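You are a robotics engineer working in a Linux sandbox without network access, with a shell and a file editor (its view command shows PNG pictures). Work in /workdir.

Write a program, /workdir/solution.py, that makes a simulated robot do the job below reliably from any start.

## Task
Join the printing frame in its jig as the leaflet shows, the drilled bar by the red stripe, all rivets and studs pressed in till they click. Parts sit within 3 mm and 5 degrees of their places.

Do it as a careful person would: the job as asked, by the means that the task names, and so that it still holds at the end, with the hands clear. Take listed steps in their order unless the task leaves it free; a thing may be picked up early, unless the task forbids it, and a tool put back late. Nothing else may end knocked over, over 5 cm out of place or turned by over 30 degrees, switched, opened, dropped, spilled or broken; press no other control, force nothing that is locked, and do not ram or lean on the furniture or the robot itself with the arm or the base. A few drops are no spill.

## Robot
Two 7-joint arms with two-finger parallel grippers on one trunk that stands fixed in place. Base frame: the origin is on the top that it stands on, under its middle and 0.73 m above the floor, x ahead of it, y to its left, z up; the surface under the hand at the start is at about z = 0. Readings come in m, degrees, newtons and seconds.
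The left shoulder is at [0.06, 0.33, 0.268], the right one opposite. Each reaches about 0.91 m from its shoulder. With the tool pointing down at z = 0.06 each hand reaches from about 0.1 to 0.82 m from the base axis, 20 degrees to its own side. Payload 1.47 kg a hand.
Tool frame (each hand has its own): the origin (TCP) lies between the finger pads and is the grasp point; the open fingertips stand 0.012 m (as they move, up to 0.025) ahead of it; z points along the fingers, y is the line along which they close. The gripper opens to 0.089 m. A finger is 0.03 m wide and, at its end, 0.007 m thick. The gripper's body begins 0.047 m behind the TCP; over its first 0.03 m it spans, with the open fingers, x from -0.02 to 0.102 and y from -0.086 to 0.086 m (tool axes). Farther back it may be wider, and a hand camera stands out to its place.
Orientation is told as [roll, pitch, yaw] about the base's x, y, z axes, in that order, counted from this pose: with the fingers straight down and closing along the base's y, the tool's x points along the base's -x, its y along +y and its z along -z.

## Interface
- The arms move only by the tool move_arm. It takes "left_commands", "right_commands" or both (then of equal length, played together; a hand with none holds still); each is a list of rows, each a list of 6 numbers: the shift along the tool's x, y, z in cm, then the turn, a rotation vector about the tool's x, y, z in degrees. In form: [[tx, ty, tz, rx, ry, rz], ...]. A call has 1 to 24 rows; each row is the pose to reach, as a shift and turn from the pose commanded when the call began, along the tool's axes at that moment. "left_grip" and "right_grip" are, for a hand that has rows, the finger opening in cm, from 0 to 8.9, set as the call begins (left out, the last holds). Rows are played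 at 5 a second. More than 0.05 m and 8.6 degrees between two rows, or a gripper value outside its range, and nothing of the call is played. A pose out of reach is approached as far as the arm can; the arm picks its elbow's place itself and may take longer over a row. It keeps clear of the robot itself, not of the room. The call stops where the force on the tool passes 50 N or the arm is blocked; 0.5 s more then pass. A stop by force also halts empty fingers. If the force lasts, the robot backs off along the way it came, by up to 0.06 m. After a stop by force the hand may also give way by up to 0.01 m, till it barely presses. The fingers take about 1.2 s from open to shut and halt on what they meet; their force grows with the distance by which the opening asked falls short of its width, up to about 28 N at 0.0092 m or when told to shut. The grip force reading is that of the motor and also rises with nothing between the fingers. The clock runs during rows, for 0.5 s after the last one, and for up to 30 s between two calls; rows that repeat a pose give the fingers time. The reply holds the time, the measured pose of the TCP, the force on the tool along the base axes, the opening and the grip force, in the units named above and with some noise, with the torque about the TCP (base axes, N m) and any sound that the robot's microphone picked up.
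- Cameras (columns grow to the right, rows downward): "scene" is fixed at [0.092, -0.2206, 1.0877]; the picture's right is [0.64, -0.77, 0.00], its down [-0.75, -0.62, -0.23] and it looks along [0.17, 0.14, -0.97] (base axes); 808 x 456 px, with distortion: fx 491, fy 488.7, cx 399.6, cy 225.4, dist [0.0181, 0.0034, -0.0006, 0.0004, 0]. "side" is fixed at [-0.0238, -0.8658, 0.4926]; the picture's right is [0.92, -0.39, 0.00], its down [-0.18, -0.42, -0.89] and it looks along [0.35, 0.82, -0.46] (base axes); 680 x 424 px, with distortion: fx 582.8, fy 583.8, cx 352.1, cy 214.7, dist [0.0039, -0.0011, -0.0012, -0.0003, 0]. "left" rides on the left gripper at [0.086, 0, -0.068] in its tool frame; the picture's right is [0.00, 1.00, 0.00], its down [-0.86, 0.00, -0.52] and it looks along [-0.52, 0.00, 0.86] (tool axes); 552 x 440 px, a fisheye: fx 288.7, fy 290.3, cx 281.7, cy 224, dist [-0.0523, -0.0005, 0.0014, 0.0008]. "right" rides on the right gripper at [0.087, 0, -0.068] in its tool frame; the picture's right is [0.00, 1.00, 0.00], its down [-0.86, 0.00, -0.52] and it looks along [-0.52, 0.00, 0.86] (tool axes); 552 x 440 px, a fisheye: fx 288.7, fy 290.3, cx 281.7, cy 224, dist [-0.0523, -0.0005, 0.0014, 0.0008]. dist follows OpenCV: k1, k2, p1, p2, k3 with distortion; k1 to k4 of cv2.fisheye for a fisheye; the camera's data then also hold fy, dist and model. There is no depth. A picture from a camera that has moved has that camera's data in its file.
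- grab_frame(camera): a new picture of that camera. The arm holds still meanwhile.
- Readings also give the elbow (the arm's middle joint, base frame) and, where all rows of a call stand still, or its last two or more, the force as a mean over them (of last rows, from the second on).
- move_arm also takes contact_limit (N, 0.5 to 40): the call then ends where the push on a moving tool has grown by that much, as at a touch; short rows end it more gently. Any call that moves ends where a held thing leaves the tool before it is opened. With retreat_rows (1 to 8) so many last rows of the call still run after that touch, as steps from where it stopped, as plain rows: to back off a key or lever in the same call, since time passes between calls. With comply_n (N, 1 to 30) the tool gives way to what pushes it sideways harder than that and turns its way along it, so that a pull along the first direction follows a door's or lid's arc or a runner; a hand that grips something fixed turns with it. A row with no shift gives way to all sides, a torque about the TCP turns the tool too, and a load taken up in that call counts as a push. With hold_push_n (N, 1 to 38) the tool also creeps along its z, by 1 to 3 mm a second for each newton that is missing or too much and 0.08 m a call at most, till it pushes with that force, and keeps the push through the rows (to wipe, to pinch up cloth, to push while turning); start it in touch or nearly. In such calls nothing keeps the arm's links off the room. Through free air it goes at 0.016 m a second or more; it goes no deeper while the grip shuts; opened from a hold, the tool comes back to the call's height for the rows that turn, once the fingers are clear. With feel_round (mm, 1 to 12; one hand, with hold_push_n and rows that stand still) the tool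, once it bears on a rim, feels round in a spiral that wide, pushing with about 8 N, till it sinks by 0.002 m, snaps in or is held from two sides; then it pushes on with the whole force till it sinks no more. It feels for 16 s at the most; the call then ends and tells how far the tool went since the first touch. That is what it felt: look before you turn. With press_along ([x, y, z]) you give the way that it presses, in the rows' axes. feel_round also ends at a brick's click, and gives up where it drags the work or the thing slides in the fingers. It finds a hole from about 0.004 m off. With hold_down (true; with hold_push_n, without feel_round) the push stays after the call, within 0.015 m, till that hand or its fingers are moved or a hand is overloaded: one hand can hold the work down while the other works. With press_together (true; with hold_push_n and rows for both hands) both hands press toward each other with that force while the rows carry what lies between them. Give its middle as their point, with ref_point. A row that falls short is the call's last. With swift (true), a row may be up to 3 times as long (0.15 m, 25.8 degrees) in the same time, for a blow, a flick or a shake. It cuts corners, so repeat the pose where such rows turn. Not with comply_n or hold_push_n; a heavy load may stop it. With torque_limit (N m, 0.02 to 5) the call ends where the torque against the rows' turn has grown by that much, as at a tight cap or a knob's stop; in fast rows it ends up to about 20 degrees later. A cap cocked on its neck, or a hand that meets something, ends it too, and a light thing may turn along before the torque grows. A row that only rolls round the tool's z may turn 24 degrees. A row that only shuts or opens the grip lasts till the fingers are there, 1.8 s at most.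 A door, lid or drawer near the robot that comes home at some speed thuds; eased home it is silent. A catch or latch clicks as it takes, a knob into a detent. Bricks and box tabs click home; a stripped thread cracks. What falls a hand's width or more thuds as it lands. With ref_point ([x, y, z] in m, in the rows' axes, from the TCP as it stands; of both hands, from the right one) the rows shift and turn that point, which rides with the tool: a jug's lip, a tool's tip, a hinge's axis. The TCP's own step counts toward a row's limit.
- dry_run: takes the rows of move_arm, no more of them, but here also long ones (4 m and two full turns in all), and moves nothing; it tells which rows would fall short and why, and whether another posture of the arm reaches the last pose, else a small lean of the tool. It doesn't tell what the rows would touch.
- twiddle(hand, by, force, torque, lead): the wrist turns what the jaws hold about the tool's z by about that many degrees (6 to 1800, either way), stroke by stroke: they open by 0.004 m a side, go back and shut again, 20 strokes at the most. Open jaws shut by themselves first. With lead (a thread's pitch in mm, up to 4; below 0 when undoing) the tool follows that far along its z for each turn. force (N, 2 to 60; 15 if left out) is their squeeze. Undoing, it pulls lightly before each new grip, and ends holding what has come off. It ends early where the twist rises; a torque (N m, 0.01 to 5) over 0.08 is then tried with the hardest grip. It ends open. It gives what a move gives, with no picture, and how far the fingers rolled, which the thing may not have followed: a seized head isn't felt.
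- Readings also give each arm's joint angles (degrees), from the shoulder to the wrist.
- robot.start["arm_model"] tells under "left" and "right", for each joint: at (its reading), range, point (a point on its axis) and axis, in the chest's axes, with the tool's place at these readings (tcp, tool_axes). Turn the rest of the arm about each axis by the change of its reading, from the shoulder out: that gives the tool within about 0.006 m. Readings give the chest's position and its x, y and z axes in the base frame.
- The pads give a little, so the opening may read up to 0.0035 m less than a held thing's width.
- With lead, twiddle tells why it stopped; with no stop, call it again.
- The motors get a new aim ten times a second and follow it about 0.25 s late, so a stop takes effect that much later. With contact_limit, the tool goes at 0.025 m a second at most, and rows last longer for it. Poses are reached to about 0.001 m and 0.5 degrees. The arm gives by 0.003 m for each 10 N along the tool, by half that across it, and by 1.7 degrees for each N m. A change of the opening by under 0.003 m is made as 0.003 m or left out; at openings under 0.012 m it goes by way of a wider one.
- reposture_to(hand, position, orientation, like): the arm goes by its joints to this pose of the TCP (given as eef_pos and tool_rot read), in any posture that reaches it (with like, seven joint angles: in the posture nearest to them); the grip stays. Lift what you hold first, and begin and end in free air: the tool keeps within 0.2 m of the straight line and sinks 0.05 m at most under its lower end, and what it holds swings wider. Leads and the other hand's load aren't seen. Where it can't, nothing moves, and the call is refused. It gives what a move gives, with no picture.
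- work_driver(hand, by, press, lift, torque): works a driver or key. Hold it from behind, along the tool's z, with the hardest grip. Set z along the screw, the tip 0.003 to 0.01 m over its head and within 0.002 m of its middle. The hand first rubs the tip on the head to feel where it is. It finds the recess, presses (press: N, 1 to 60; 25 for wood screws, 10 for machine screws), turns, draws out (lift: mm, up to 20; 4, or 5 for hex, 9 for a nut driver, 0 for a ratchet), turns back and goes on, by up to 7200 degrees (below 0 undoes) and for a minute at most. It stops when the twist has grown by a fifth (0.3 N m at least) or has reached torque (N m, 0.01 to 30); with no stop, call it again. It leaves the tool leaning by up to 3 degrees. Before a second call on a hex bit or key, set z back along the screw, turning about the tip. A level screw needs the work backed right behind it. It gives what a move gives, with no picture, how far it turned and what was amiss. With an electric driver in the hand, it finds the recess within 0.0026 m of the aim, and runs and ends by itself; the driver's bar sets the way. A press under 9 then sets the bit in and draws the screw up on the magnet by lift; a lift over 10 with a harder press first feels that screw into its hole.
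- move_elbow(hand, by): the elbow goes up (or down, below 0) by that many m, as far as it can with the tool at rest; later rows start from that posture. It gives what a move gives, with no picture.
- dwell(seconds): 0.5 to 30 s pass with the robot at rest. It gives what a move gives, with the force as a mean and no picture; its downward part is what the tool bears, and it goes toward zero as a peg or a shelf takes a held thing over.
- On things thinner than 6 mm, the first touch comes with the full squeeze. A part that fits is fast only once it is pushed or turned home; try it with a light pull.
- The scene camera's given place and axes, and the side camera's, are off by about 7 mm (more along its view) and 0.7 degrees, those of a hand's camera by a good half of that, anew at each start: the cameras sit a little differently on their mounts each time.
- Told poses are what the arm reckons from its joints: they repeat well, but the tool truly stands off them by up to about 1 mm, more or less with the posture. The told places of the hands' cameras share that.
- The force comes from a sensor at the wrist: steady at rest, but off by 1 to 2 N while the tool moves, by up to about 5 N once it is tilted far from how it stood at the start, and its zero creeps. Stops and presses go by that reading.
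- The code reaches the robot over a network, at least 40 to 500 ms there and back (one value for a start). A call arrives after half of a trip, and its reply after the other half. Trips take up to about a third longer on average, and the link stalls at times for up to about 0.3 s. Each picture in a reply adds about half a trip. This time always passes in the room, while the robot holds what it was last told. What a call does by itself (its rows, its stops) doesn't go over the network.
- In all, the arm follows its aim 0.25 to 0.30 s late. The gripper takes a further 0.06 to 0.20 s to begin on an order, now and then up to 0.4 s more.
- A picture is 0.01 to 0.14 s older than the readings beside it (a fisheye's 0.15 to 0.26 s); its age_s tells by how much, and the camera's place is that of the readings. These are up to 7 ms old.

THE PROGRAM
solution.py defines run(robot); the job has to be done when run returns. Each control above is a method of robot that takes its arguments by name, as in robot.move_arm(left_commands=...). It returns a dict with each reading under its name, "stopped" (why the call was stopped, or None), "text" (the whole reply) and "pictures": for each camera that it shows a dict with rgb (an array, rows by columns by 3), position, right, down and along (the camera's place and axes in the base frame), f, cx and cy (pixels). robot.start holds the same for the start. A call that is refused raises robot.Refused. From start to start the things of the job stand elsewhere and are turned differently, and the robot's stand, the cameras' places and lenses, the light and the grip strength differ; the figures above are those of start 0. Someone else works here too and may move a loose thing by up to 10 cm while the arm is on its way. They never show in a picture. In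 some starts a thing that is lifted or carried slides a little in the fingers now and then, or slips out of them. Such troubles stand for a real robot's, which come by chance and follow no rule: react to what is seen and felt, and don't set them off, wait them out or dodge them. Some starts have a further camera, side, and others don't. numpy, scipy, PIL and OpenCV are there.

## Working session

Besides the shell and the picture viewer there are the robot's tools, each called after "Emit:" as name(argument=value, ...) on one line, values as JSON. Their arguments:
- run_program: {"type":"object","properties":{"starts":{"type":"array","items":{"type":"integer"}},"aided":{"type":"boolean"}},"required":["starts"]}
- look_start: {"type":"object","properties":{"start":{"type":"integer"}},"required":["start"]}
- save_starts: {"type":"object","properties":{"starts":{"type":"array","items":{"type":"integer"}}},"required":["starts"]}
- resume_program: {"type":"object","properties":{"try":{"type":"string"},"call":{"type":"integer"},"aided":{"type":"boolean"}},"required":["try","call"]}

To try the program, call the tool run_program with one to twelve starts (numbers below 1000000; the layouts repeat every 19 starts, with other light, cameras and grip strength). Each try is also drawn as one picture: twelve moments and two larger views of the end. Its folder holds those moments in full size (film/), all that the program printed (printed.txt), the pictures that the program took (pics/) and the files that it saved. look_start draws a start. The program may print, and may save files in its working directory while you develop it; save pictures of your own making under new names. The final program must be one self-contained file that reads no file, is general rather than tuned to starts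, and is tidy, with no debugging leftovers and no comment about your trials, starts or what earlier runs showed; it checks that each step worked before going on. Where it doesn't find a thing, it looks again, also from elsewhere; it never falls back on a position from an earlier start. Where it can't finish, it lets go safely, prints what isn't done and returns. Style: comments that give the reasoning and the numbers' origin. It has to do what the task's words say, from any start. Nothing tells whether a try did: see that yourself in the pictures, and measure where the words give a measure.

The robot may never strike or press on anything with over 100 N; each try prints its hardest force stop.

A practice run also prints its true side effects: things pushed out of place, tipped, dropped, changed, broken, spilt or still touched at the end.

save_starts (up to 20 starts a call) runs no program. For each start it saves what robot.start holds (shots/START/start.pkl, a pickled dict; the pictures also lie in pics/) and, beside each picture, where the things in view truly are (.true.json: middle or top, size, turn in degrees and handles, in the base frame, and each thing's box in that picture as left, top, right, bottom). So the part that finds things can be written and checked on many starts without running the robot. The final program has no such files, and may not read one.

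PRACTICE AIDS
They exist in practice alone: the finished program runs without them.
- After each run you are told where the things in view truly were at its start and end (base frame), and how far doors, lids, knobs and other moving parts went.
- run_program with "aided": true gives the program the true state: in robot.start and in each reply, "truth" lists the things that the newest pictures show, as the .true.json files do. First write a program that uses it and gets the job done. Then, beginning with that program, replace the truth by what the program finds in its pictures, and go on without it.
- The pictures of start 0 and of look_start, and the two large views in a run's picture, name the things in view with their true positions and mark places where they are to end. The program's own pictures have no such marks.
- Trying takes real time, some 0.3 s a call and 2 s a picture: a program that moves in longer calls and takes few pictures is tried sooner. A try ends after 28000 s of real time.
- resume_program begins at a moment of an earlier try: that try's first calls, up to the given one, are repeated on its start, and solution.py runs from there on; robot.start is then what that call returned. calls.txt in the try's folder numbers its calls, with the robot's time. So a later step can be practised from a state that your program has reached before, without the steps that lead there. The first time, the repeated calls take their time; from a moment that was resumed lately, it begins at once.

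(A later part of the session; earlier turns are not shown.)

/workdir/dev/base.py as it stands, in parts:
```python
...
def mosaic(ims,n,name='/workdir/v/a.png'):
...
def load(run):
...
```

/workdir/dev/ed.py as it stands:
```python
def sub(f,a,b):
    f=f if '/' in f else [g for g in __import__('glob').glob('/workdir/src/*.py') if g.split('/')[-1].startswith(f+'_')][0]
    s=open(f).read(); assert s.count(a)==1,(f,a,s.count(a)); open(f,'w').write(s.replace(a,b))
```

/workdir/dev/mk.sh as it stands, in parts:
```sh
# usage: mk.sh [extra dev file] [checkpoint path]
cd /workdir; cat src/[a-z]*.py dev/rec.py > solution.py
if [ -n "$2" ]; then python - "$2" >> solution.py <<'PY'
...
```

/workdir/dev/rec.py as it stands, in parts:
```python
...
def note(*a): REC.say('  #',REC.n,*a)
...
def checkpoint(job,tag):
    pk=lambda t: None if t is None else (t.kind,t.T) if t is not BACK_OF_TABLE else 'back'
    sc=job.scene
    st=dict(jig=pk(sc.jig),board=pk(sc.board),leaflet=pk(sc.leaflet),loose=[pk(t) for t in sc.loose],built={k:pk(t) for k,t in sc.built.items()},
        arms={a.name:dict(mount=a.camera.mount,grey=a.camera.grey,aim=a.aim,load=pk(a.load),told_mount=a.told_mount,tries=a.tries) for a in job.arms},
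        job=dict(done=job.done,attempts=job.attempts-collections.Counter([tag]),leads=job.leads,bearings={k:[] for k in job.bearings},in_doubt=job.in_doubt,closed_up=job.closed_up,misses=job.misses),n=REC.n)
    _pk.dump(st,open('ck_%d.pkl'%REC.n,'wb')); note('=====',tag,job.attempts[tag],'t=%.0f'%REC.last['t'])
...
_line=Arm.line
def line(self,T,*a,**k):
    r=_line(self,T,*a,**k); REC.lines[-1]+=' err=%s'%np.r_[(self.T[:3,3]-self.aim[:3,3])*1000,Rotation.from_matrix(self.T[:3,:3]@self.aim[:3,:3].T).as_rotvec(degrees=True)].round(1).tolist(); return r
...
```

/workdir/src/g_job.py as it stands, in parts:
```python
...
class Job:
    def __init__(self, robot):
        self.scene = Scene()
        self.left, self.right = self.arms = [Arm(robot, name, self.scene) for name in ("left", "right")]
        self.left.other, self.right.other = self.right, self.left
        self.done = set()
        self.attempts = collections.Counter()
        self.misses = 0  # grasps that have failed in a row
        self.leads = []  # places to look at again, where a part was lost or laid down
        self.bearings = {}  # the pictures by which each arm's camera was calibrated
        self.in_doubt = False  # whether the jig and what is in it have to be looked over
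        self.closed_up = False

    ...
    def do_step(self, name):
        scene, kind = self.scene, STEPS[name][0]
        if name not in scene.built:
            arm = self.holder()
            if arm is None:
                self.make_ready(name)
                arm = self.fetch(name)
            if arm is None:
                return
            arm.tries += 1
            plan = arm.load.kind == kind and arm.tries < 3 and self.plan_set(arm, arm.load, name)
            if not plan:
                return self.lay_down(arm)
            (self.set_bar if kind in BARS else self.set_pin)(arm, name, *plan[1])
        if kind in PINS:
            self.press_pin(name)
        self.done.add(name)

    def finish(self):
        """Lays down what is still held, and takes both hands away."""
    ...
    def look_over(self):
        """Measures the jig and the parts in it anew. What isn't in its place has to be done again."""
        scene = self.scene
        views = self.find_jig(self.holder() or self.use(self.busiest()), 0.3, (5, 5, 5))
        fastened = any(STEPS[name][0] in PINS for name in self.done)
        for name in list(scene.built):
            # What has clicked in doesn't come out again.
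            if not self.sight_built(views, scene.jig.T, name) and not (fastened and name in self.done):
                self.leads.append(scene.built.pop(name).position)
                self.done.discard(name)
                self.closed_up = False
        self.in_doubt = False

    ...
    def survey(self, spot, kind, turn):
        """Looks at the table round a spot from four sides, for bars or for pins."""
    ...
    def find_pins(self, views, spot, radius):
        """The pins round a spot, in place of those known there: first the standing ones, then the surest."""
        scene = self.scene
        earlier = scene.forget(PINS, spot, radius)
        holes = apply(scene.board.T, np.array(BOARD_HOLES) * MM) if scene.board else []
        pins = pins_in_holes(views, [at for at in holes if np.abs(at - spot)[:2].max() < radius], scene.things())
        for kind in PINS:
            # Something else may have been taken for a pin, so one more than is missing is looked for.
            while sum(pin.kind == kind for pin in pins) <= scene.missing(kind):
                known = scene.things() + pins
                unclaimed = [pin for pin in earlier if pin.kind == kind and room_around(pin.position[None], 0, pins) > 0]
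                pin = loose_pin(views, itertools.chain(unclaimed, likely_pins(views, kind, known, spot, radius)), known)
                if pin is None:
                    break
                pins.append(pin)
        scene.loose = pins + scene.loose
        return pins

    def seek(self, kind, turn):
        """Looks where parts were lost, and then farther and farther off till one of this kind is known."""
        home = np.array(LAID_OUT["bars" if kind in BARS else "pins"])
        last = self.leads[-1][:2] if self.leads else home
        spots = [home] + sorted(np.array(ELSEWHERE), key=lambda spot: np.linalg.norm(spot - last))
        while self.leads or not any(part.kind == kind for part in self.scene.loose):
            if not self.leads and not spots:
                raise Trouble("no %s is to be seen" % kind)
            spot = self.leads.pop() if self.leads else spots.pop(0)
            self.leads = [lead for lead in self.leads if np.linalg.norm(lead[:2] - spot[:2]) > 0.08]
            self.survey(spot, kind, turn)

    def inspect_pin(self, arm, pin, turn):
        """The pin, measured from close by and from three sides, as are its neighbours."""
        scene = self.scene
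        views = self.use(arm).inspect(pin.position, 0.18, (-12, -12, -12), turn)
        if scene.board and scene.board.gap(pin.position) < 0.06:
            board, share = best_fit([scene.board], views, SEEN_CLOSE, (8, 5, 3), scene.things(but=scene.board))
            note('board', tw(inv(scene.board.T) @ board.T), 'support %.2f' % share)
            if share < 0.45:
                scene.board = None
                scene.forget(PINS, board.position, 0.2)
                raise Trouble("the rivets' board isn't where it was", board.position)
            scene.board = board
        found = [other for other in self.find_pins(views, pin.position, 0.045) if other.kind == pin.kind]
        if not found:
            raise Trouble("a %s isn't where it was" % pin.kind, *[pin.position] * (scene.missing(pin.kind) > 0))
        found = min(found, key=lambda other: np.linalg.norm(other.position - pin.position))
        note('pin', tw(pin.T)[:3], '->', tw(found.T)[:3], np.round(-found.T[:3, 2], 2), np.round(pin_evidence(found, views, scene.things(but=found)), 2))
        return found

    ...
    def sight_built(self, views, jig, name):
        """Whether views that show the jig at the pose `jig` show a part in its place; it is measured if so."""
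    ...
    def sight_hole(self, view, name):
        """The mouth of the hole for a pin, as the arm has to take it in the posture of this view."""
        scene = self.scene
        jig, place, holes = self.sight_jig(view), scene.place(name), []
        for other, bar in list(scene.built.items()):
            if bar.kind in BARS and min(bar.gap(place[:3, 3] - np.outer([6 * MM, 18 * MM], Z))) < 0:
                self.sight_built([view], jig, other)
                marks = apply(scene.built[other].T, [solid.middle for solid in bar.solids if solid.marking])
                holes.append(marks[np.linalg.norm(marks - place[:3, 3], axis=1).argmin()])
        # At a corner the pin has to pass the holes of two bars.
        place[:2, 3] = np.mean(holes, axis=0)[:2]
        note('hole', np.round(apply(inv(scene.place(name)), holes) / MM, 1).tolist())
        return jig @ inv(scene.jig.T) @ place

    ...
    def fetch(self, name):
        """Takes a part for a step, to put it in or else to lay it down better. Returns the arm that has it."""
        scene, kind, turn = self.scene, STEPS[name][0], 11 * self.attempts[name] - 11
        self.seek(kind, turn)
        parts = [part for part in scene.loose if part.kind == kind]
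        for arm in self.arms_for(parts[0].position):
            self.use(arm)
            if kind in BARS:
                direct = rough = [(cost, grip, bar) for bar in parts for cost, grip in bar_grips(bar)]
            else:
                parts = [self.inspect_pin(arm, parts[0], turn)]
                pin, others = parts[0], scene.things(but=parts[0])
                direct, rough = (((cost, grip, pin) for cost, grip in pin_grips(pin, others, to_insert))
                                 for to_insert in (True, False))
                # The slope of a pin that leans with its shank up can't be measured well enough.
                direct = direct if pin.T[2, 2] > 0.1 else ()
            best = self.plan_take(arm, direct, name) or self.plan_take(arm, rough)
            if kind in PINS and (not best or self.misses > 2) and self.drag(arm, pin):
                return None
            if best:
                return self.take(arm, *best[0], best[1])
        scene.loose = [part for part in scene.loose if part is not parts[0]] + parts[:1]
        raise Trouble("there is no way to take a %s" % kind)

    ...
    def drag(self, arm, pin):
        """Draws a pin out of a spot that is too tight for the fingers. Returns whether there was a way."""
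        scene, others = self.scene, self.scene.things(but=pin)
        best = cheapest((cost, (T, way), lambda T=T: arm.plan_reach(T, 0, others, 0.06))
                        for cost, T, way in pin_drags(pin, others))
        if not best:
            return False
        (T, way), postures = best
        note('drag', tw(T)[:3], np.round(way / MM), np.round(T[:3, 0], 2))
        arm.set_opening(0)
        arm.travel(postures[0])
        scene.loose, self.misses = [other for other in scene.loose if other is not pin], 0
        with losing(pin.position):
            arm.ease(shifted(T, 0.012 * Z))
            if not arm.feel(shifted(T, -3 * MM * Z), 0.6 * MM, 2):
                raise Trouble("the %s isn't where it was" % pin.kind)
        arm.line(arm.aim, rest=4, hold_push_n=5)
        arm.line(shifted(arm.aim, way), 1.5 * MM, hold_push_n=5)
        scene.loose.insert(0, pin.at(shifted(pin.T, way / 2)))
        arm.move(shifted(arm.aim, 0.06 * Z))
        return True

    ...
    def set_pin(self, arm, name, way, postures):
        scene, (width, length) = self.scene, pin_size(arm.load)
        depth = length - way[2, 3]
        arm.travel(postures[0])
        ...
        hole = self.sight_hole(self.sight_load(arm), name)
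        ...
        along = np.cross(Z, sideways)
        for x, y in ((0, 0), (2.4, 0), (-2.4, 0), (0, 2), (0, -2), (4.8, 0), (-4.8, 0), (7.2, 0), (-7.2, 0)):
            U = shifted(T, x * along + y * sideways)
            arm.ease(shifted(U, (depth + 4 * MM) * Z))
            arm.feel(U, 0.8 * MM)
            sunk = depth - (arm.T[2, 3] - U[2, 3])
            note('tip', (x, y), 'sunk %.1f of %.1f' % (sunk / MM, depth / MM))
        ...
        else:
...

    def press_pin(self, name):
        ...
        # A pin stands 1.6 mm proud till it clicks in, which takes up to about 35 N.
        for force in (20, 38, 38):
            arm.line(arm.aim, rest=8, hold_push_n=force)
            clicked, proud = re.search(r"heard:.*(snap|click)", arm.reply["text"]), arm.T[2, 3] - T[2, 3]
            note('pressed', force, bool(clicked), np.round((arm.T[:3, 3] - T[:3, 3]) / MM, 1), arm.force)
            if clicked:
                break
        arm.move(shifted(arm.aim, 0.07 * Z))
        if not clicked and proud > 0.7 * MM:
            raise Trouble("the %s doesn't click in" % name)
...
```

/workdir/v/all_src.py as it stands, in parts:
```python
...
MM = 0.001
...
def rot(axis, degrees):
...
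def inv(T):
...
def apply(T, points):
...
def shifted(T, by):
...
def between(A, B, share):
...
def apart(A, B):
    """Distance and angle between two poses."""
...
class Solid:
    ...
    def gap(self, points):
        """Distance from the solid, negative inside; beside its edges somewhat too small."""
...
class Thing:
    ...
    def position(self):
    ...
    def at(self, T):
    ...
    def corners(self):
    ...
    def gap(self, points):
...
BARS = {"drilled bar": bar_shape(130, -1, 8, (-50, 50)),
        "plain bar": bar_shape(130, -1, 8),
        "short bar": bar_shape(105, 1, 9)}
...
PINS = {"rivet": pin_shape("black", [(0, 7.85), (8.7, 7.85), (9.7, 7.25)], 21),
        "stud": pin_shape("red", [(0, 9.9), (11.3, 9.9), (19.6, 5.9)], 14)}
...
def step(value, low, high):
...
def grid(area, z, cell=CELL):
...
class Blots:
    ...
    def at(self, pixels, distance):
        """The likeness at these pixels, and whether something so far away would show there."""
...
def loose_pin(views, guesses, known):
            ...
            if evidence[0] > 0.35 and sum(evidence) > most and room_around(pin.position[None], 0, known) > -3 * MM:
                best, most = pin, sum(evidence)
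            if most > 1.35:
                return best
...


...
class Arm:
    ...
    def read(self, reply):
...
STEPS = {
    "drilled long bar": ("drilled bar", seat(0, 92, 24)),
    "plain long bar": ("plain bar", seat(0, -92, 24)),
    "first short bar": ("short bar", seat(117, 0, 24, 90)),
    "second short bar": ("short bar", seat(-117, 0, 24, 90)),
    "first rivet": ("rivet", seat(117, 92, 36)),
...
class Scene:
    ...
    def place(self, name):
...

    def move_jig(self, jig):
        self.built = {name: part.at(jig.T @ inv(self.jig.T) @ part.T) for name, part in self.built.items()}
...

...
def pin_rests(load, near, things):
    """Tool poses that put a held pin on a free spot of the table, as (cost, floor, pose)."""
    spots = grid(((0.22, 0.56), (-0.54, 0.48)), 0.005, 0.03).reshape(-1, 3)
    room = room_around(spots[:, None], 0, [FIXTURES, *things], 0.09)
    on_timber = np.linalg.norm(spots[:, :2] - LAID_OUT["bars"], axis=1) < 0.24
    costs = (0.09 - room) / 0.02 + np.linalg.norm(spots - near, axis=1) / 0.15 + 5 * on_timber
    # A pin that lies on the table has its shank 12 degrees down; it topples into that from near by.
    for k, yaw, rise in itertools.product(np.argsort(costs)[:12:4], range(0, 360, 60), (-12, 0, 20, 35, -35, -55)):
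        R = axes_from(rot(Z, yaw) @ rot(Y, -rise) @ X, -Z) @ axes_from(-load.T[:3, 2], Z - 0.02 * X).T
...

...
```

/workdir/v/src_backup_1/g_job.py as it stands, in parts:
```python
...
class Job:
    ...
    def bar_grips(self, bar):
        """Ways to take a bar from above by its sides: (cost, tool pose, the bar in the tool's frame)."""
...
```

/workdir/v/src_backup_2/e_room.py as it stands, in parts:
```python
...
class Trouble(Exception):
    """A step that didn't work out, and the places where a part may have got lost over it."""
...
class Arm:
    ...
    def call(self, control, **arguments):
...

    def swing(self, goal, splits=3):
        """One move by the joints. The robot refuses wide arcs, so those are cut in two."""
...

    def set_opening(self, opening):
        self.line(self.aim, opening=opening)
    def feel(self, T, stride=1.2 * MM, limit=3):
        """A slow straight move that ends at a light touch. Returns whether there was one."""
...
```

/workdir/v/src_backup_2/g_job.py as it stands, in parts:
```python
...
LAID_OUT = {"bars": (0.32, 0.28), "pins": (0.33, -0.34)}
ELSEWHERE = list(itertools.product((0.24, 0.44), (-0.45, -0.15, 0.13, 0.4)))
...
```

```bash
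cd /workdir && cat > dev/t22.py <<'EOF'
exec(open('/workdir/dev/base.py').read())
ims=[]
for n in (0,2,5,7,9,12,13,15,18):
    st=pickle.load(open(f'/workdir/shots/{n}/start.pkl','rb')); p=st['pictures']['scene']
    im=np.ascontiguousarray(p['rgb'][:,:,::-1]); A=np.array([p['right'],p['down'],p['along']])
    for y,c in ((-0.5,(0,255,0)),(-0.55,(0,255,255)),(-0.6,(0,0,255)),(-0.65,(255,0,255))):
        P=(np.array([[x,y,0] for x in np.arange(0.15,0.62,0.03)])-p['position'])@A.T
        for u in P[:,:2]/P[:,2:]*[p['f'],p['fy']]+[p['cx'],p['cy']]: cv2.circle(im,tuple(np.round(u).astype(int)),1,c,-1)
    ims.append(cv2.resize(im[:400,330:750],(420,400)))
mosaic(ims,3)
EOF
python dev/t22.py
```

```text
(no output)
```

View /workdir/v/a.png

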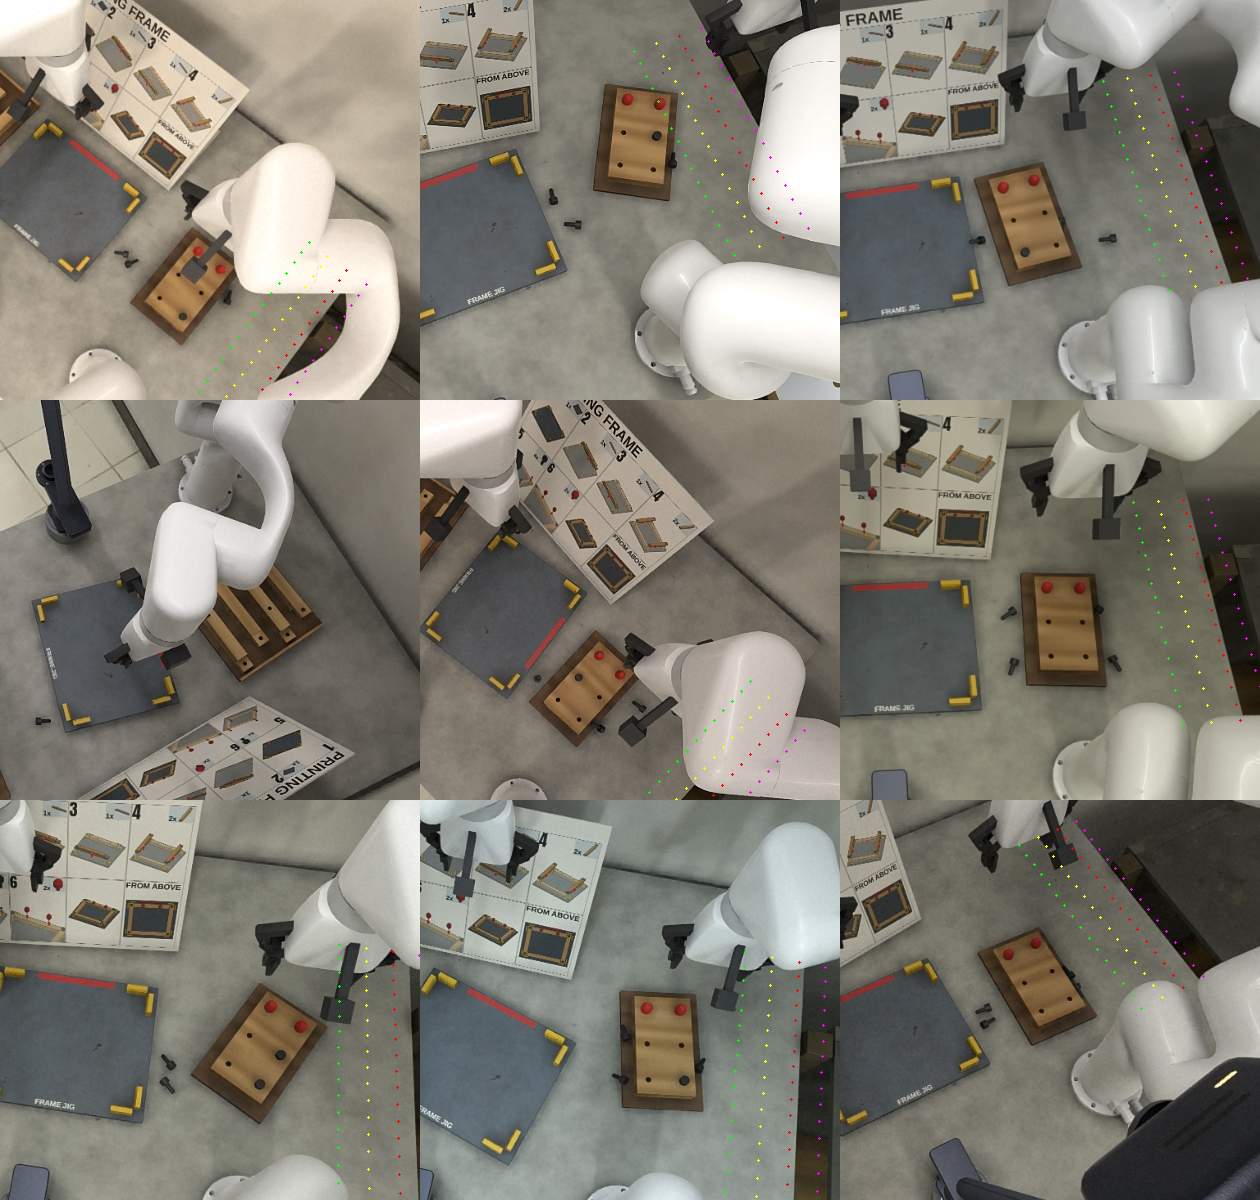

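```bash
cd /workdir && python - <<'EOF'
exec(open('dev/ed.py').read())
sub('e','def swing(self, goal, splits=3):','def swing(self, goal, splits=5):')
sub('ff','''    spots = grid(((0.22, 0.56), (-0.54, 0.48)), 0.005, 0.03).reshape(-1, 3)
''','''    # A pin rolls in a circle of 75 mm at most, and the table's edge may be as near as y = -0.6.
    spots = grid(((0.22, 0.56), (-0.51, 0.48)), 0.005, 0.03).reshape(-1, 3)
''')
sub('ff','''+ 5 * on_timber
''','''+ 5 * on_timber
    costs += step(spots[:, 1], -0.45, -0.51)
''')
sub('dd','''                    pins.append(pin)
    return pins''','''                    pins.append(pin.at(shifted(pin.T, max(place[2] - pin.position[2], 0) * Z)))
    return pins''')
sub('dd','''                best, most = pin, sum(evidence)
''','''                best, most = pin.at(shifted(pin.T, max(-pin.corners()[:, 2].min(), 0) * Z)), sum(evidence)
''')
sub('g','''            if kind in PINS and (not best or self.misses > 2) and self.drag(arm, pin):''','''            if kind in PINS and (not best or self.misses > 2) and pin.T[2, 2] < 0.9 and self.drag(arm, pin):''')
sub('g','''        for x, y in ((0, 0), (2.4, 0), (-2.4, 0), (0, 2), (0, -2), (4.8, 0), (-4.8, 0), (7.2, 0), (-7.2, 0)):''','''        for x, y in ((0, 0), (-2, 0), (2, 0), (0, 2), (0, -2), (-4, 0), (4, 0), (-6.5, 0), (6.5, 0)):''')
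sub('g','''            arm.feel(U, 0.8 * MM)
''','''            arm.feel(U, 0.8 * MM, 7)
''')
# rows through a list of poses
s=open('src/e_room.py').read()
a=s.index("    def line(self"); b=s.index("    def set_opening")
s=s[:a]+'''    def play(self, poses, opening=None, **options):
        """One call of move_arm through these tool poses. Returns why it stopped, if it did."""
        steps = inv(self.aim) @ np.array(poses)
        rows = np.hstack([100 * steps[:, :3, 3], Rotation.from_matrix(steps[:, :3, :3]).as_rotvec(degrees=True)])
        if opening is not None:
            options[self.name + "_grip"] = 100 * opening
        return self.call("move_arm", **{self.name + "_commands": rows.tolist()}, **options)["stopped"]

    def line(self, T, stride=0.025, **options):
        """A straight move of the tool in rows `stride` long. Returns why it stopped, if it did."""
        start = self.aim
        distance, turn = apart(start, T)
        count = int(np.ceil(max(np.clip(distance / stride, 1, 24), distance / 0.045, turn / 6)))
        stopped = self.play([between(start, T, k / count) for k in range(1, count + 1)], **options)
        if stopped and distance > 0:  # the commanded pose stays on the line, as far as the tool got
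            T = between(start, T, (self.T[:3, 3] - start[:3, 3]) @ (T[:3, 3] - start[:3, 3]) / distance ** 2)
        self.aim = T if apart(self.T, T)[0] < 4 * MM else self.T
        return stopped

    def push(self, force, shifts):
        """Pushes along the fingers with a force, while the tool goes through these shifts."""
        self.play([shifted(self.aim, by) for by in shifts], hold_push_n=force)
        self.aim = self.T

'''+s[b:]
open('src/e_room.py','w').write(s)
sub('g','''        arm.line(arm.aim, rest=4, hold_push_n=5)
        arm.line(shifted(arm.aim, way), 1.5 * MM, hold_push_n=5)
''','''        arm.push(5, np.outer(np.linspace(-0.2, 1, 24).clip(0), way))
''')
sub('g','''        for force in (20, 38, 38):
            arm.line(arm.aim, rest=8, hold_push_n=force)
''','''        for force in (20, 38, 38):
            if arm.T[2, 3] > T[2, 3] + 4.5 * MM:
                # Its tip stands on the rim of the lower bar's hole, and is stirred in.
                middle = (T[:3, 3] - arm.aim[:3, 3]) * [1, 1, 0]
                arm.push(4, [middle + 3 * MM * np.sin(k * np.pi / 23) * rot(Z, 45 * k) @ X for k in range(24)])
                note('stirred', np.round((arm.T[:3, 3] - T[:3, 3]) / MM, 1), arm.force)
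            arm.push(force, np.zeros((9, 3)))
''')
# doubt
sub('g','''        self.leads = []  #''','''        self.tried = []  # where parts were reached for since the last step was done
        self.leads = []  #''')
s=open('src/g_job.py').read()
a=s.index("    def seek(self"); b=s.index("    def inspect_pin")
s=s[:a]+'''    def doubt(self, part):
        """How often the hand has gone for a part at this very place, and the step still isn't done."""
        return sum(np.linalg.norm(place - part.position) < 8 * MM for place in self.tried)

    def seek(self, kind, turn):
        """The loose parts of a kind, the most promising first.

        It looks where parts were lost, and then farther and farther off till there is a promising one.
        """
        def known():
            return sorted((part for part in self.scene.loose if part.kind == kind), key=self.doubt)

        home = np.array(LAID_OUT["bars" if kind in BARS else "pins"])
        last = self.leads[-1][:2] if self.leads else home
        spots = [home] + sorted(np.array(ELSEWHERE), key=lambda spot: np.linalg.norm(spot - last))
        while self.leads or (spots and all(self.doubt(part) == 4 for part in known())):
            spot = self.leads.pop() if self.leads else spots.pop(0)
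            self.leads = [lead for lead in self.leads if np.linalg.norm(lead[:2] - spot[:2]) > 0.08]
            self.survey(spot, kind, turn)
        if not known():
            raise Trouble("no %s is to be seen" % kind)
        return known()

'''+s[b:]
open('src/g_job.py','w').write(s)
sub('g','''        self.seek(kind, turn)
        parts = [part for part in scene.loose if part.kind == kind]
        for arm''','''        parts = self.seek(kind, turn)
        self.tried.append(parts[0].position)
        for arm''')
sub('g','''[(cost, grip, bar) for bar in parts for cost, grip in bar_grips(bar)]''','''[(cost, grip, parts[0]) for cost, grip in bar_grips(parts[0])]''')
sub('g','''        scene.loose = [part for part in scene.loose if part is not parts[0]] + parts[:1]
''','')
sub('g','''        self.done.add(name)
''','''        self.done.add(name)
        self.tried = []
''')
# which bars a pin goes through
sub('f','''    def move_jig(self, jig):''','''    def pierced(self, name):
        """The steps of the bars that the pin of this step goes through."""
        shank = self.place(name)[:3, 3] - np.outer([6 * MM, 18 * MM], Z)
        return [other for other, bar in self.built.items() if bar.kind in BARS and min(bar.gap(shank)) < 0]

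    def move_jig(self, jig):''')
sub('g','''        fastened = any(STEPS[name][0] in PINS for name in self.done)
        for name in list(scene.built):
            # What has clicked in doesn't come out again.
            if not self.sight_built(views, scene.jig.T, name) and not (fastened and name in self.done):''','''        # What has clicked in doesn't come out again.
        fast = [other for name in self.done if STEPS[name][0] in PINS for other in (name, *scene.pierced(name))]
        for name in list(scene.built):
            if not self.sight_built(views, scene.jig.T, name) and name not in fast:''')
sub('g','''        for other, bar in list(scene.built.items()):
            if bar.kind in BARS and min(bar.gap(place[:3, 3] - np.outer([6 * MM, 18 * MM], Z))) < 0:
                self.sight_built([view], jig, other)
                marks = apply(scene.built[other].T, [solid.middle for solid in bar.solids if solid.marking])
                holes.append(marks[np.linalg.norm(marks - place[:3, 3], axis=1).argmin()])
''','''        for other in scene.pierced(name):
            self.sight_built([view], jig, other)
            bar = scene.built[other]
            marks = apply(bar.T, [solid.middle for solid in bar.solids if solid.marking])
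            holes.append(marks[np.linalg.norm(marks - place[:3, 3], axis=1).argmin()])
''')
sub('dev/rec.py','misses=job.misses)','misses=job.misses,tried=job.tried)')
EOF
sed -n '/def fetch/,/def take/p' src/g_job.py; sed -n '/def work/,/def holder/p' src/g_job.py; python - <<'EOF'
import pickle
print(pickle.load(open('/workdir/shots/0/start.pkl','rb'))['arm_model']['right']['range'])
EOF
grep "repo r" runs/011_start18/trace.txt | sed -n 14,34p | cut -c1-150
```

```text
    def fetch(self, name):
        """Takes a part for a step, to put it in or else to lay it down better. Returns the arm that has it."""
        scene, kind, turn = self.scene, STEPS[name][0], 11 * self.attempts[name] - 11
        parts = self.seek(kind, turn)
        self.tried.append(parts[0].position)
        for arm in self.arms_for(parts[0].position):
            self.use(arm)
            if kind in BARS:
                direct = rough = [(cost, grip, parts[0]) for cost, grip in bar_grips(parts[0])]
            else:
                parts = [self.inspect_pin(arm, parts[0], turn)]
                pin, others = parts[0], scene.things(but=parts[0])
                direct, rough = (((cost, grip, pin) for cost, grip in pin_grips(pin, others, to_insert))
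                                 for to_insert in (True, False))
                # The slope of a pin that leans with its shank up can't be measured well enough.
                direct = direct if pin.T[2, 2] > 0.1 else ()
            best = self.plan_take(arm, direct, name) or self.plan_take(arm, rough)
            if kind in PINS and (not best or self.misses > 2) and pin.T[2, 2] < 0.9 and self.drag(arm, pin):
                return None
            if best:
                return self.take(arm, *best[0], best[1])
        raise Trouble("there is no way to take a %s" % kind)

    def take(self, arm, grip, part, postures):
    def work(self):
        """Goes through the steps. After trouble it backs off, looks again and carries on from what it sees."""
        while True:
            name = (self.undone() + ["last look"])[0]
            self.attempts[name] += 1
            if self.attempts[name] > ATTEMPTS:
                return
            checkpoint(self, name)
            try:
                for arm in self.arms:
                    arm.back_off()
                self.get_bearings()
                if self.in_doubt or name not in STEPS:
                    self.look_over()
                if not self.undone():
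                    return
                self.do_step(self.undone()[0])
            except Trouble as trouble:
                print("%s: %s" % (name, trouble))
                note('TROUBLE', trouble)
                self.leads += trouble.places
                self.in_doubt = True

    def do_step(self, name):
        scene, kind = self.scene, STEPS[name][0]
        if name not in scene.built:
            arm = self.holder()
            if arm is None:
                self.make_ready(name)
                arm = self.fetch(name)
            if arm is None:
                return
            arm.tries += 1
            plan = arm.load.kind == kind and arm.tries < 3 and self.plan_set(arm, arm.load, name)
            if not plan:
                return self.lay_down(arm)
            (self.set_bar if kind in BARS else self.set_pin)(arm, name, *plan[1])
        if kind in PINS:
            self.press_pin(name)
        self.done.add(name)
        self.tried = []

    def finish(self):
        """Lays down what is still held, and takes both hands away."""
        for arm in self.arms:
            for action in (Arm.back_off, self.lay_down, Arm.park):
                try:
                    if arm.load or action != self.lay_down:
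                        action(arm)
                except Trouble as trouble:
                    print("at the end: %s" % trouble)

    def holder(self):
[[-175.0, 175.0], [-116.0, 118.0], [-175.0, 175.0], [-3.0, 181.0], [-175.0, 175.0], [-95.0, 178.0], [-175.0, 175.0]]
  [170 repo r t=322/404 p=[285.7, -213.6, 106.5] r=[-0.1, -11.9, 90.0] F=[-0.4, 0.3, 0.4] w=88.9/0 q=[8, -38, 14, 172, 29, 45, 90] dq=1  ]
  [174 repo r t=335/417 p=[284.3, -220.8, 98.7] r=[0.0, -12.3, 83.5] F=[0.1, 0.6, 0.3] w=21.1/0 q=[12, -5, -3, 147, -160, -36, -90] dq=8  ]
  [183 repo r t=350/432 p=[283.2, -222.3, 269.4] r=[-0.1, -12.2, 83.6] F=[-0.1, 0.0, 0.4] w=15.6/28 q=[11, -20, 1, 130, -167, -66, -76] dq=1  ]
  [184 repo r t=352/435 p=[473.5, -32.5, 327.5] r=[36.5, -43.4, -5.9] F=[-0.6, 0.6, 0.2] w=15.6/28 q=[19, -10, 3, 122, -131, -21, -26] dq=6  ]
  [185 repo r t=354/440 p=[492.1, 1.9, 357.2] r=[57.4, -28.2, -36.3] F=[-0.6, -0.1, 0.2] w=15.6/28 q=[21, -10, 4, 124, -111, -11, -16] dq=4  ]
  [186 repo r t=356/441 p=[508.2, 17.6, 376.0] r=[64.8, -6.2, -56.9] F=[-0.2, 0.9, 0.5] w=15.6/28 q=[25, -10, 5, 125, -98, -1, 2] dq=1  ]
  [187 repo r t=357/442 p=[518.4, 16.8, 377.4] r=[62.2, 16.2, -75.5] F=[-0.5, 0.6, 0.3] w=15.6/28 q=[27, -10, 7, 126, -82, 9, 16] dq=1  ]
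  [188 repo r t=358/444 p=[517.5, 7.7, 360.6] r=[49.5, 34.6, -100.6] F=[-0.6, 0.6, 0.2] w=15.6/28 q=[28, -10, 9, 127, -66, 19, 31] dq=1  ]
  [189 repo r t=362/447 p=[319.7, -18.6, 210.4] r=[0.0, 5.1, 145.1] F=[0.2, -0.1, 0.2] w=15.6/28 q=[39, -12, 13, 132, -3, 59, 88] dq=1  ]
  [192 repo r t=366/453 p=[310.4, 2.2, 210.2] r=[0.0, 5.0, -95.1] F=[0.1, 0.0, 0.2] w=15.6/28 q=[42, -12, 10, 134, 6, 54, -37] dq=2  ]
  [195 repo r t=371/458 p=[297.6, -16.7, 209.9] r=[0.1, 5.1, 24.9] F=[-0.1, 0.3, -0.1] w=15.6/28 q=[51, -10, 1, 130, 3, 65, -155] dq=0  ]
  [198 repo r t=378/469 p=[409.5, -142.7, 111.4] r=[0.3, 66.2, -63.4] F=[-0.2, 0.5, 0.0] w=15.6/28 q=[-10, 22, 9, 126, 53, 81, -150] dq=0  ]
  [210 repo r t=395/487 p=[408.3, -145.1, 162.1] r=[0.2, 66.0, -63.6] F=[-0.3, 0.2, -0.1] w=0.0/23 q=[-11, 15, 10, 127, 52, 86, -145] dq=0  ]
  [211 repo r t=398/489 p=[401.4, -127.6, 180.0] r=[0.0, -0.1, -29.9] F=[-0.1, 0.3, 0.4] w=0.0/23 q=[18, -11, 12, 136, 3, 54, -122] dq=1  ]
  [212 repo r t=399/490 p=[401.3, -127.1, 129.6] r=[-0.1, -0.1, -29.8] F=[-0.1, 0.5, 0.3] w=0.0/22 q=[18, -6, 12, 140, 2, 45, -121] dq=1  ]
  [220 repo r t=417/514 p=[262.2, -191.8, 106.1] r=[0.1, -12.2, -150.3] F=[0.1, 0.5, 0.1] w=0.0/23 q=[26, -24, 9, 160, 5, 56, 0] dq=0  ]
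  [223 repo r t=421/518 p=[255.5, -189.4, 106.0] r=[-0.2, -12.1, -59.8] F=[-0.1, 0.1, 0.4] w=0.0/23 q=[41, -34, 4, 169, -12, 49, -68] dq=0  ]
  [226 repo r t=426/523 p=[261.1, -198.2, 106.7] r=[-0.1, -12.2, 120.0] F=[-0.3, -0.1, -0.2] w=0.0/23 q=[16, -37, 9, 170, 23, 50, 68] dq=1  ]
  [230 repo r t=435/533 p=[256.5, -181.5, 99.4] r=[0.1, -12.3, -81.2] F=[-0.3, 0.2, 0.5] w=26.8/0 q=[33, -28, 13, 165, -5, 50, -51] dq=1  ]
  [239 repo r t=452/549 p=[235.6, 101.9, 111.0] r=[0.0, 65.9, -13.7] F=[-0.1, 0.5, 0.2] w=15.6/28 q=[31, 36, 15, 104, 44, 86, -142] dq=0  ]
  [251 repo r t=468/569 p=[237.4, 100.2, 160.2] r=[0.2, 66.2, -13.5] F=[-0.4, 0.6, 0.0] w=0.0/23 q=[29, 31, 17, 104, 44, 90, -139] dq=1  ]
```

```bash
cd /workdir && ls && ls src dev && wc -l src/*.py && cat dev/mk.sh dev/sum.sh dev/ed.py dev/rec.py
```

```text
dev
pics
runs
shots
solution.py
src
start0
v
dev:
base.py
cam.py
e1.py
e2.py
e3.py
e4.py
e5.py
ed.py
kin.py
mk.sh
rec.py
shp.py
sum.sh
t1.py
t10.py
t11.py
t12.py
t13.py
t14.py
t15.py
t16.py
t17.py
t18.py
t19.py
t2.py
t20.py
t21.py
t22.py
t3.py
t4.py
t5.py
t6.py
t7.py
t8.py
t9.py
xlib.py

src:
a_geom.py
b_shapes.py
bb_parts.py
c_kin.py
d_vision.py
dd_find.py
e_room.py
f_scene.py
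ff_grips.py
g_job.py
z_run.py
    80 src/a_geom.py
    74 src/b_shapes.py
    87 src/bb_parts.py
   125 src/c_kin.py
   326 src/d_vision.py
   279 src/dd_find.py
   395 src/e_room.py
    68 src/f_scene.py
   150 src/ff_grips.py
   600 src/g_job.py
     9 src/z_run.py
  2193 total
# usage: mk.sh [extra dev file] [checkpoint path]
cd /workdir; cat src/[a-z]*.py dev/rec.py > solution.py
if [ -n "$2" ]; then python - "$2" >> solution.py <<'PY'
import sys,base64
print("import base64\nCK=_pk.loads(base64.b64decode(%r))"%base64.b64encode(open(sys.argv[1],'rb').read()).decode())
print("_init=Job.__init__\ndef _new(s,r):\n    r.start=dict(r.start,pictures={h:r.r.grab_frame(camera=h)['pictures'][h] for h in ('left','right')}); _init(s,r); restore(s,CK)\nJob.__init__=_new")
PY
fi
if [ -n "$1" ] && [ "$1" != "-" ]; then cat dev/$1.py >> solution.py; fi
python -m pyflakes solution.py 2>/dev/null | grep -v "imported but"; python -c "import ast;ast.parse(open('solution.py').read())"
# usage: sum.sh run-prefix
for d in /workdir/runs/$1*; do echo "== $d"; grep "TROUBLE\|Traceback\|Error\|lay down\| drag \|refused\|heard: thud" $d/trace.txt | sed 's/.*heard: thud.*/  THUD/' | cut -c1-150; tail -1 $d/printed.txt; done
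def sub(f,a,b):
    f=f if '/' in f else [g for g in __import__('glob').glob('/workdir/src/*.py') if g.split('/')[-1].startswith(f+'_')][0]
    s=open(f).read(); assert s.count(a)==1,(f,a,s.count(a)); open(f,'w').write(s.replace(a,b))


import pickle as _pk, time as _tm
class Recorder:
    """Development only: logs calls and keeps the pictures."""
    def __init__(s, robot, quiet=False):
        s.r=robot; s.start=robot.start; s.Refused=robot.Refused; s.log=[]; s.n=0; s.last=robot.start; s.t0=_tm.time(); s.lines=[]; s.quiet=quiet
    def say(s,*a):
        s.lines.append(' '.join(str(x) for x in a))
        if not s.quiet: print(*a)
    def __getattr__(s, name):
        def f(**kw):
            try: r=getattr(s.r,name)(**kw)
            except s.Refused as e:
                s.say('  [refused %s: %s]'%(name,e)); raise
            s.n+=1
            if name=='grab_frame':
                c=kw['camera']; p=dict(r['pictures'][c]); p['rgb']=cv2.imencode('.png',p['rgb'])[1]
                s.log.append(dict(n=s.n,cam=c,pic=p,truth=r.get('truth'),read={k:v for k,v in s.last.items() if k not in('pictures','text','truth','arm_model')}))
                s.say('  [%d picture %d %s]'%(s.n,len(s.log)-1,c))
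            elif 'left_eef_pos' in r:
                s.last=r; h=kw.get('hand') or ('left' if 'left_commands' in kw else 'right')
                extra=[l.replace('the force on the tool changed by as much as was asked; the commanded pose now lies on the row\'s line, as far along as the tool got','touch') for l in r['text'].split('\n') if not re.match(r'(t:|left_|right_|chest|left joints|right joints)',l)]
                opt={k:(np.round(v,2).tolist()) for k,v in kw.items() if k not in('hand','position','orientation','left_commands','right_commands','like')}
                dq=' dq=%.0f'%np.abs(np.array(kw['like'])-r[h+'_joint angles']).max() if 'like' in kw else ''
                s.say('  [%d %s %s t=%.0f/%.0f p=%s r=%s F=%s w=%.1f/%.0f q=%s%s %s %s]'%(s.n,name[:4],h[0],r['t'],_tm.time()-s.t0,np.round(np.array(r[h+'_eef_pos'])*1000,1).tolist(),r[h+'_tool_rot'],r[h+'_ft_force'],r[h+'_width']*1000,r[h+'_finger_force'],np.round(r[h+'_joint angles']).astype(int).tolist(),dq,opt or '',' | '.join(extra)))
            return r
        return f
    def save(s):
        _pk.dump(dict(start=s.start,log=s.log),open('log.pkl','wb')); open('trace.txt','w').write('\n'.join(s.lines)+'\n')


def tw(T): return np.r_[T[:3,3]*1000,Rotation.from_matrix(T[:3,:3]).as_rotvec(degrees=True)].round(1).tolist()
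def note(*a): REC.say('  #',REC.n,*a)
_SH={**BARS,**PINS,'jig':JIG,'board':RIVET_BOARD,'leaflet':LEAFLET}
def checkpoint(job,tag):
    pk=lambda t: None if t is None else (t.kind,t.T) if t is not BACK_OF_TABLE else 'back'
    sc=job.scene
    st=dict(jig=pk(sc.jig),board=pk(sc.board),leaflet=pk(sc.leaflet),loose=[pk(t) for t in sc.loose],built={k:pk(t) for k,t in sc.built.items()},
        arms={a.name:dict(mount=a.camera.mount,grey=a.camera.grey,aim=a.aim,load=pk(a.load),told_mount=a.told_mount,tries=a.tries) for a in job.arms},
        job=dict(done=job.done,attempts=job.attempts-collections.Counter([tag]),leads=job.leads,bearings={k:[] for k in job.bearings},in_doubt=job.in_doubt,closed_up=job.closed_up,misses=job.misses,tried=job.tried),n=REC.n)
    _pk.dump(st,open('ck_%d.pkl'%REC.n,'wb')); note('=====',tag,job.attempts[tag],'t=%.0f'%REC.last['t'])
def restore(job,st):
    up=lambda t: None if t is None else BACK_OF_TABLE if t=='back' else Thing(t[0],_SH[t[0]],t[1])
    sc=job.scene; sc.jig,sc.board,sc.leaflet=up(st['jig']),up(st['board']),up(st['leaflet']); sc.loose=[up(t) for t in st['loose']]; sc.built={k:up(t) for k,t in st['built'].items()}
    for a in job.arms:
        d=st['arms'][a.name]; a.camera.mount,a.camera.grey,a.aim,a.load,a.told_mount,a.tries=d['mount'],d['grey'],d['aim'],up(d['load']),d['told_mount'],d.get('tries',0)
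    vars(job).update(st.get('job',{})); REC.n=st.get('n',0)
_run=run
def run(robot):
    global REC
    REC=Recorder(robot,True)
    try: go(REC)
    except Exception:
        import traceback; REC.say(traceback.format_exc()); raise
    finally: REC.save()
go=_run
_line=Arm.line
def line(self,T,*a,**k):
    r=_line(self,T,*a,**k); REC.lines[-1]+=' err=%s'%np.r_[(self.T[:3,3]-self.aim[:3,3])*1000,Rotation.from_matrix(self.T[:3,:3]@self.aim[:3,:3].T).as_rotvec(degrees=True)].round(1).tolist(); return r
Arm.line=line
```

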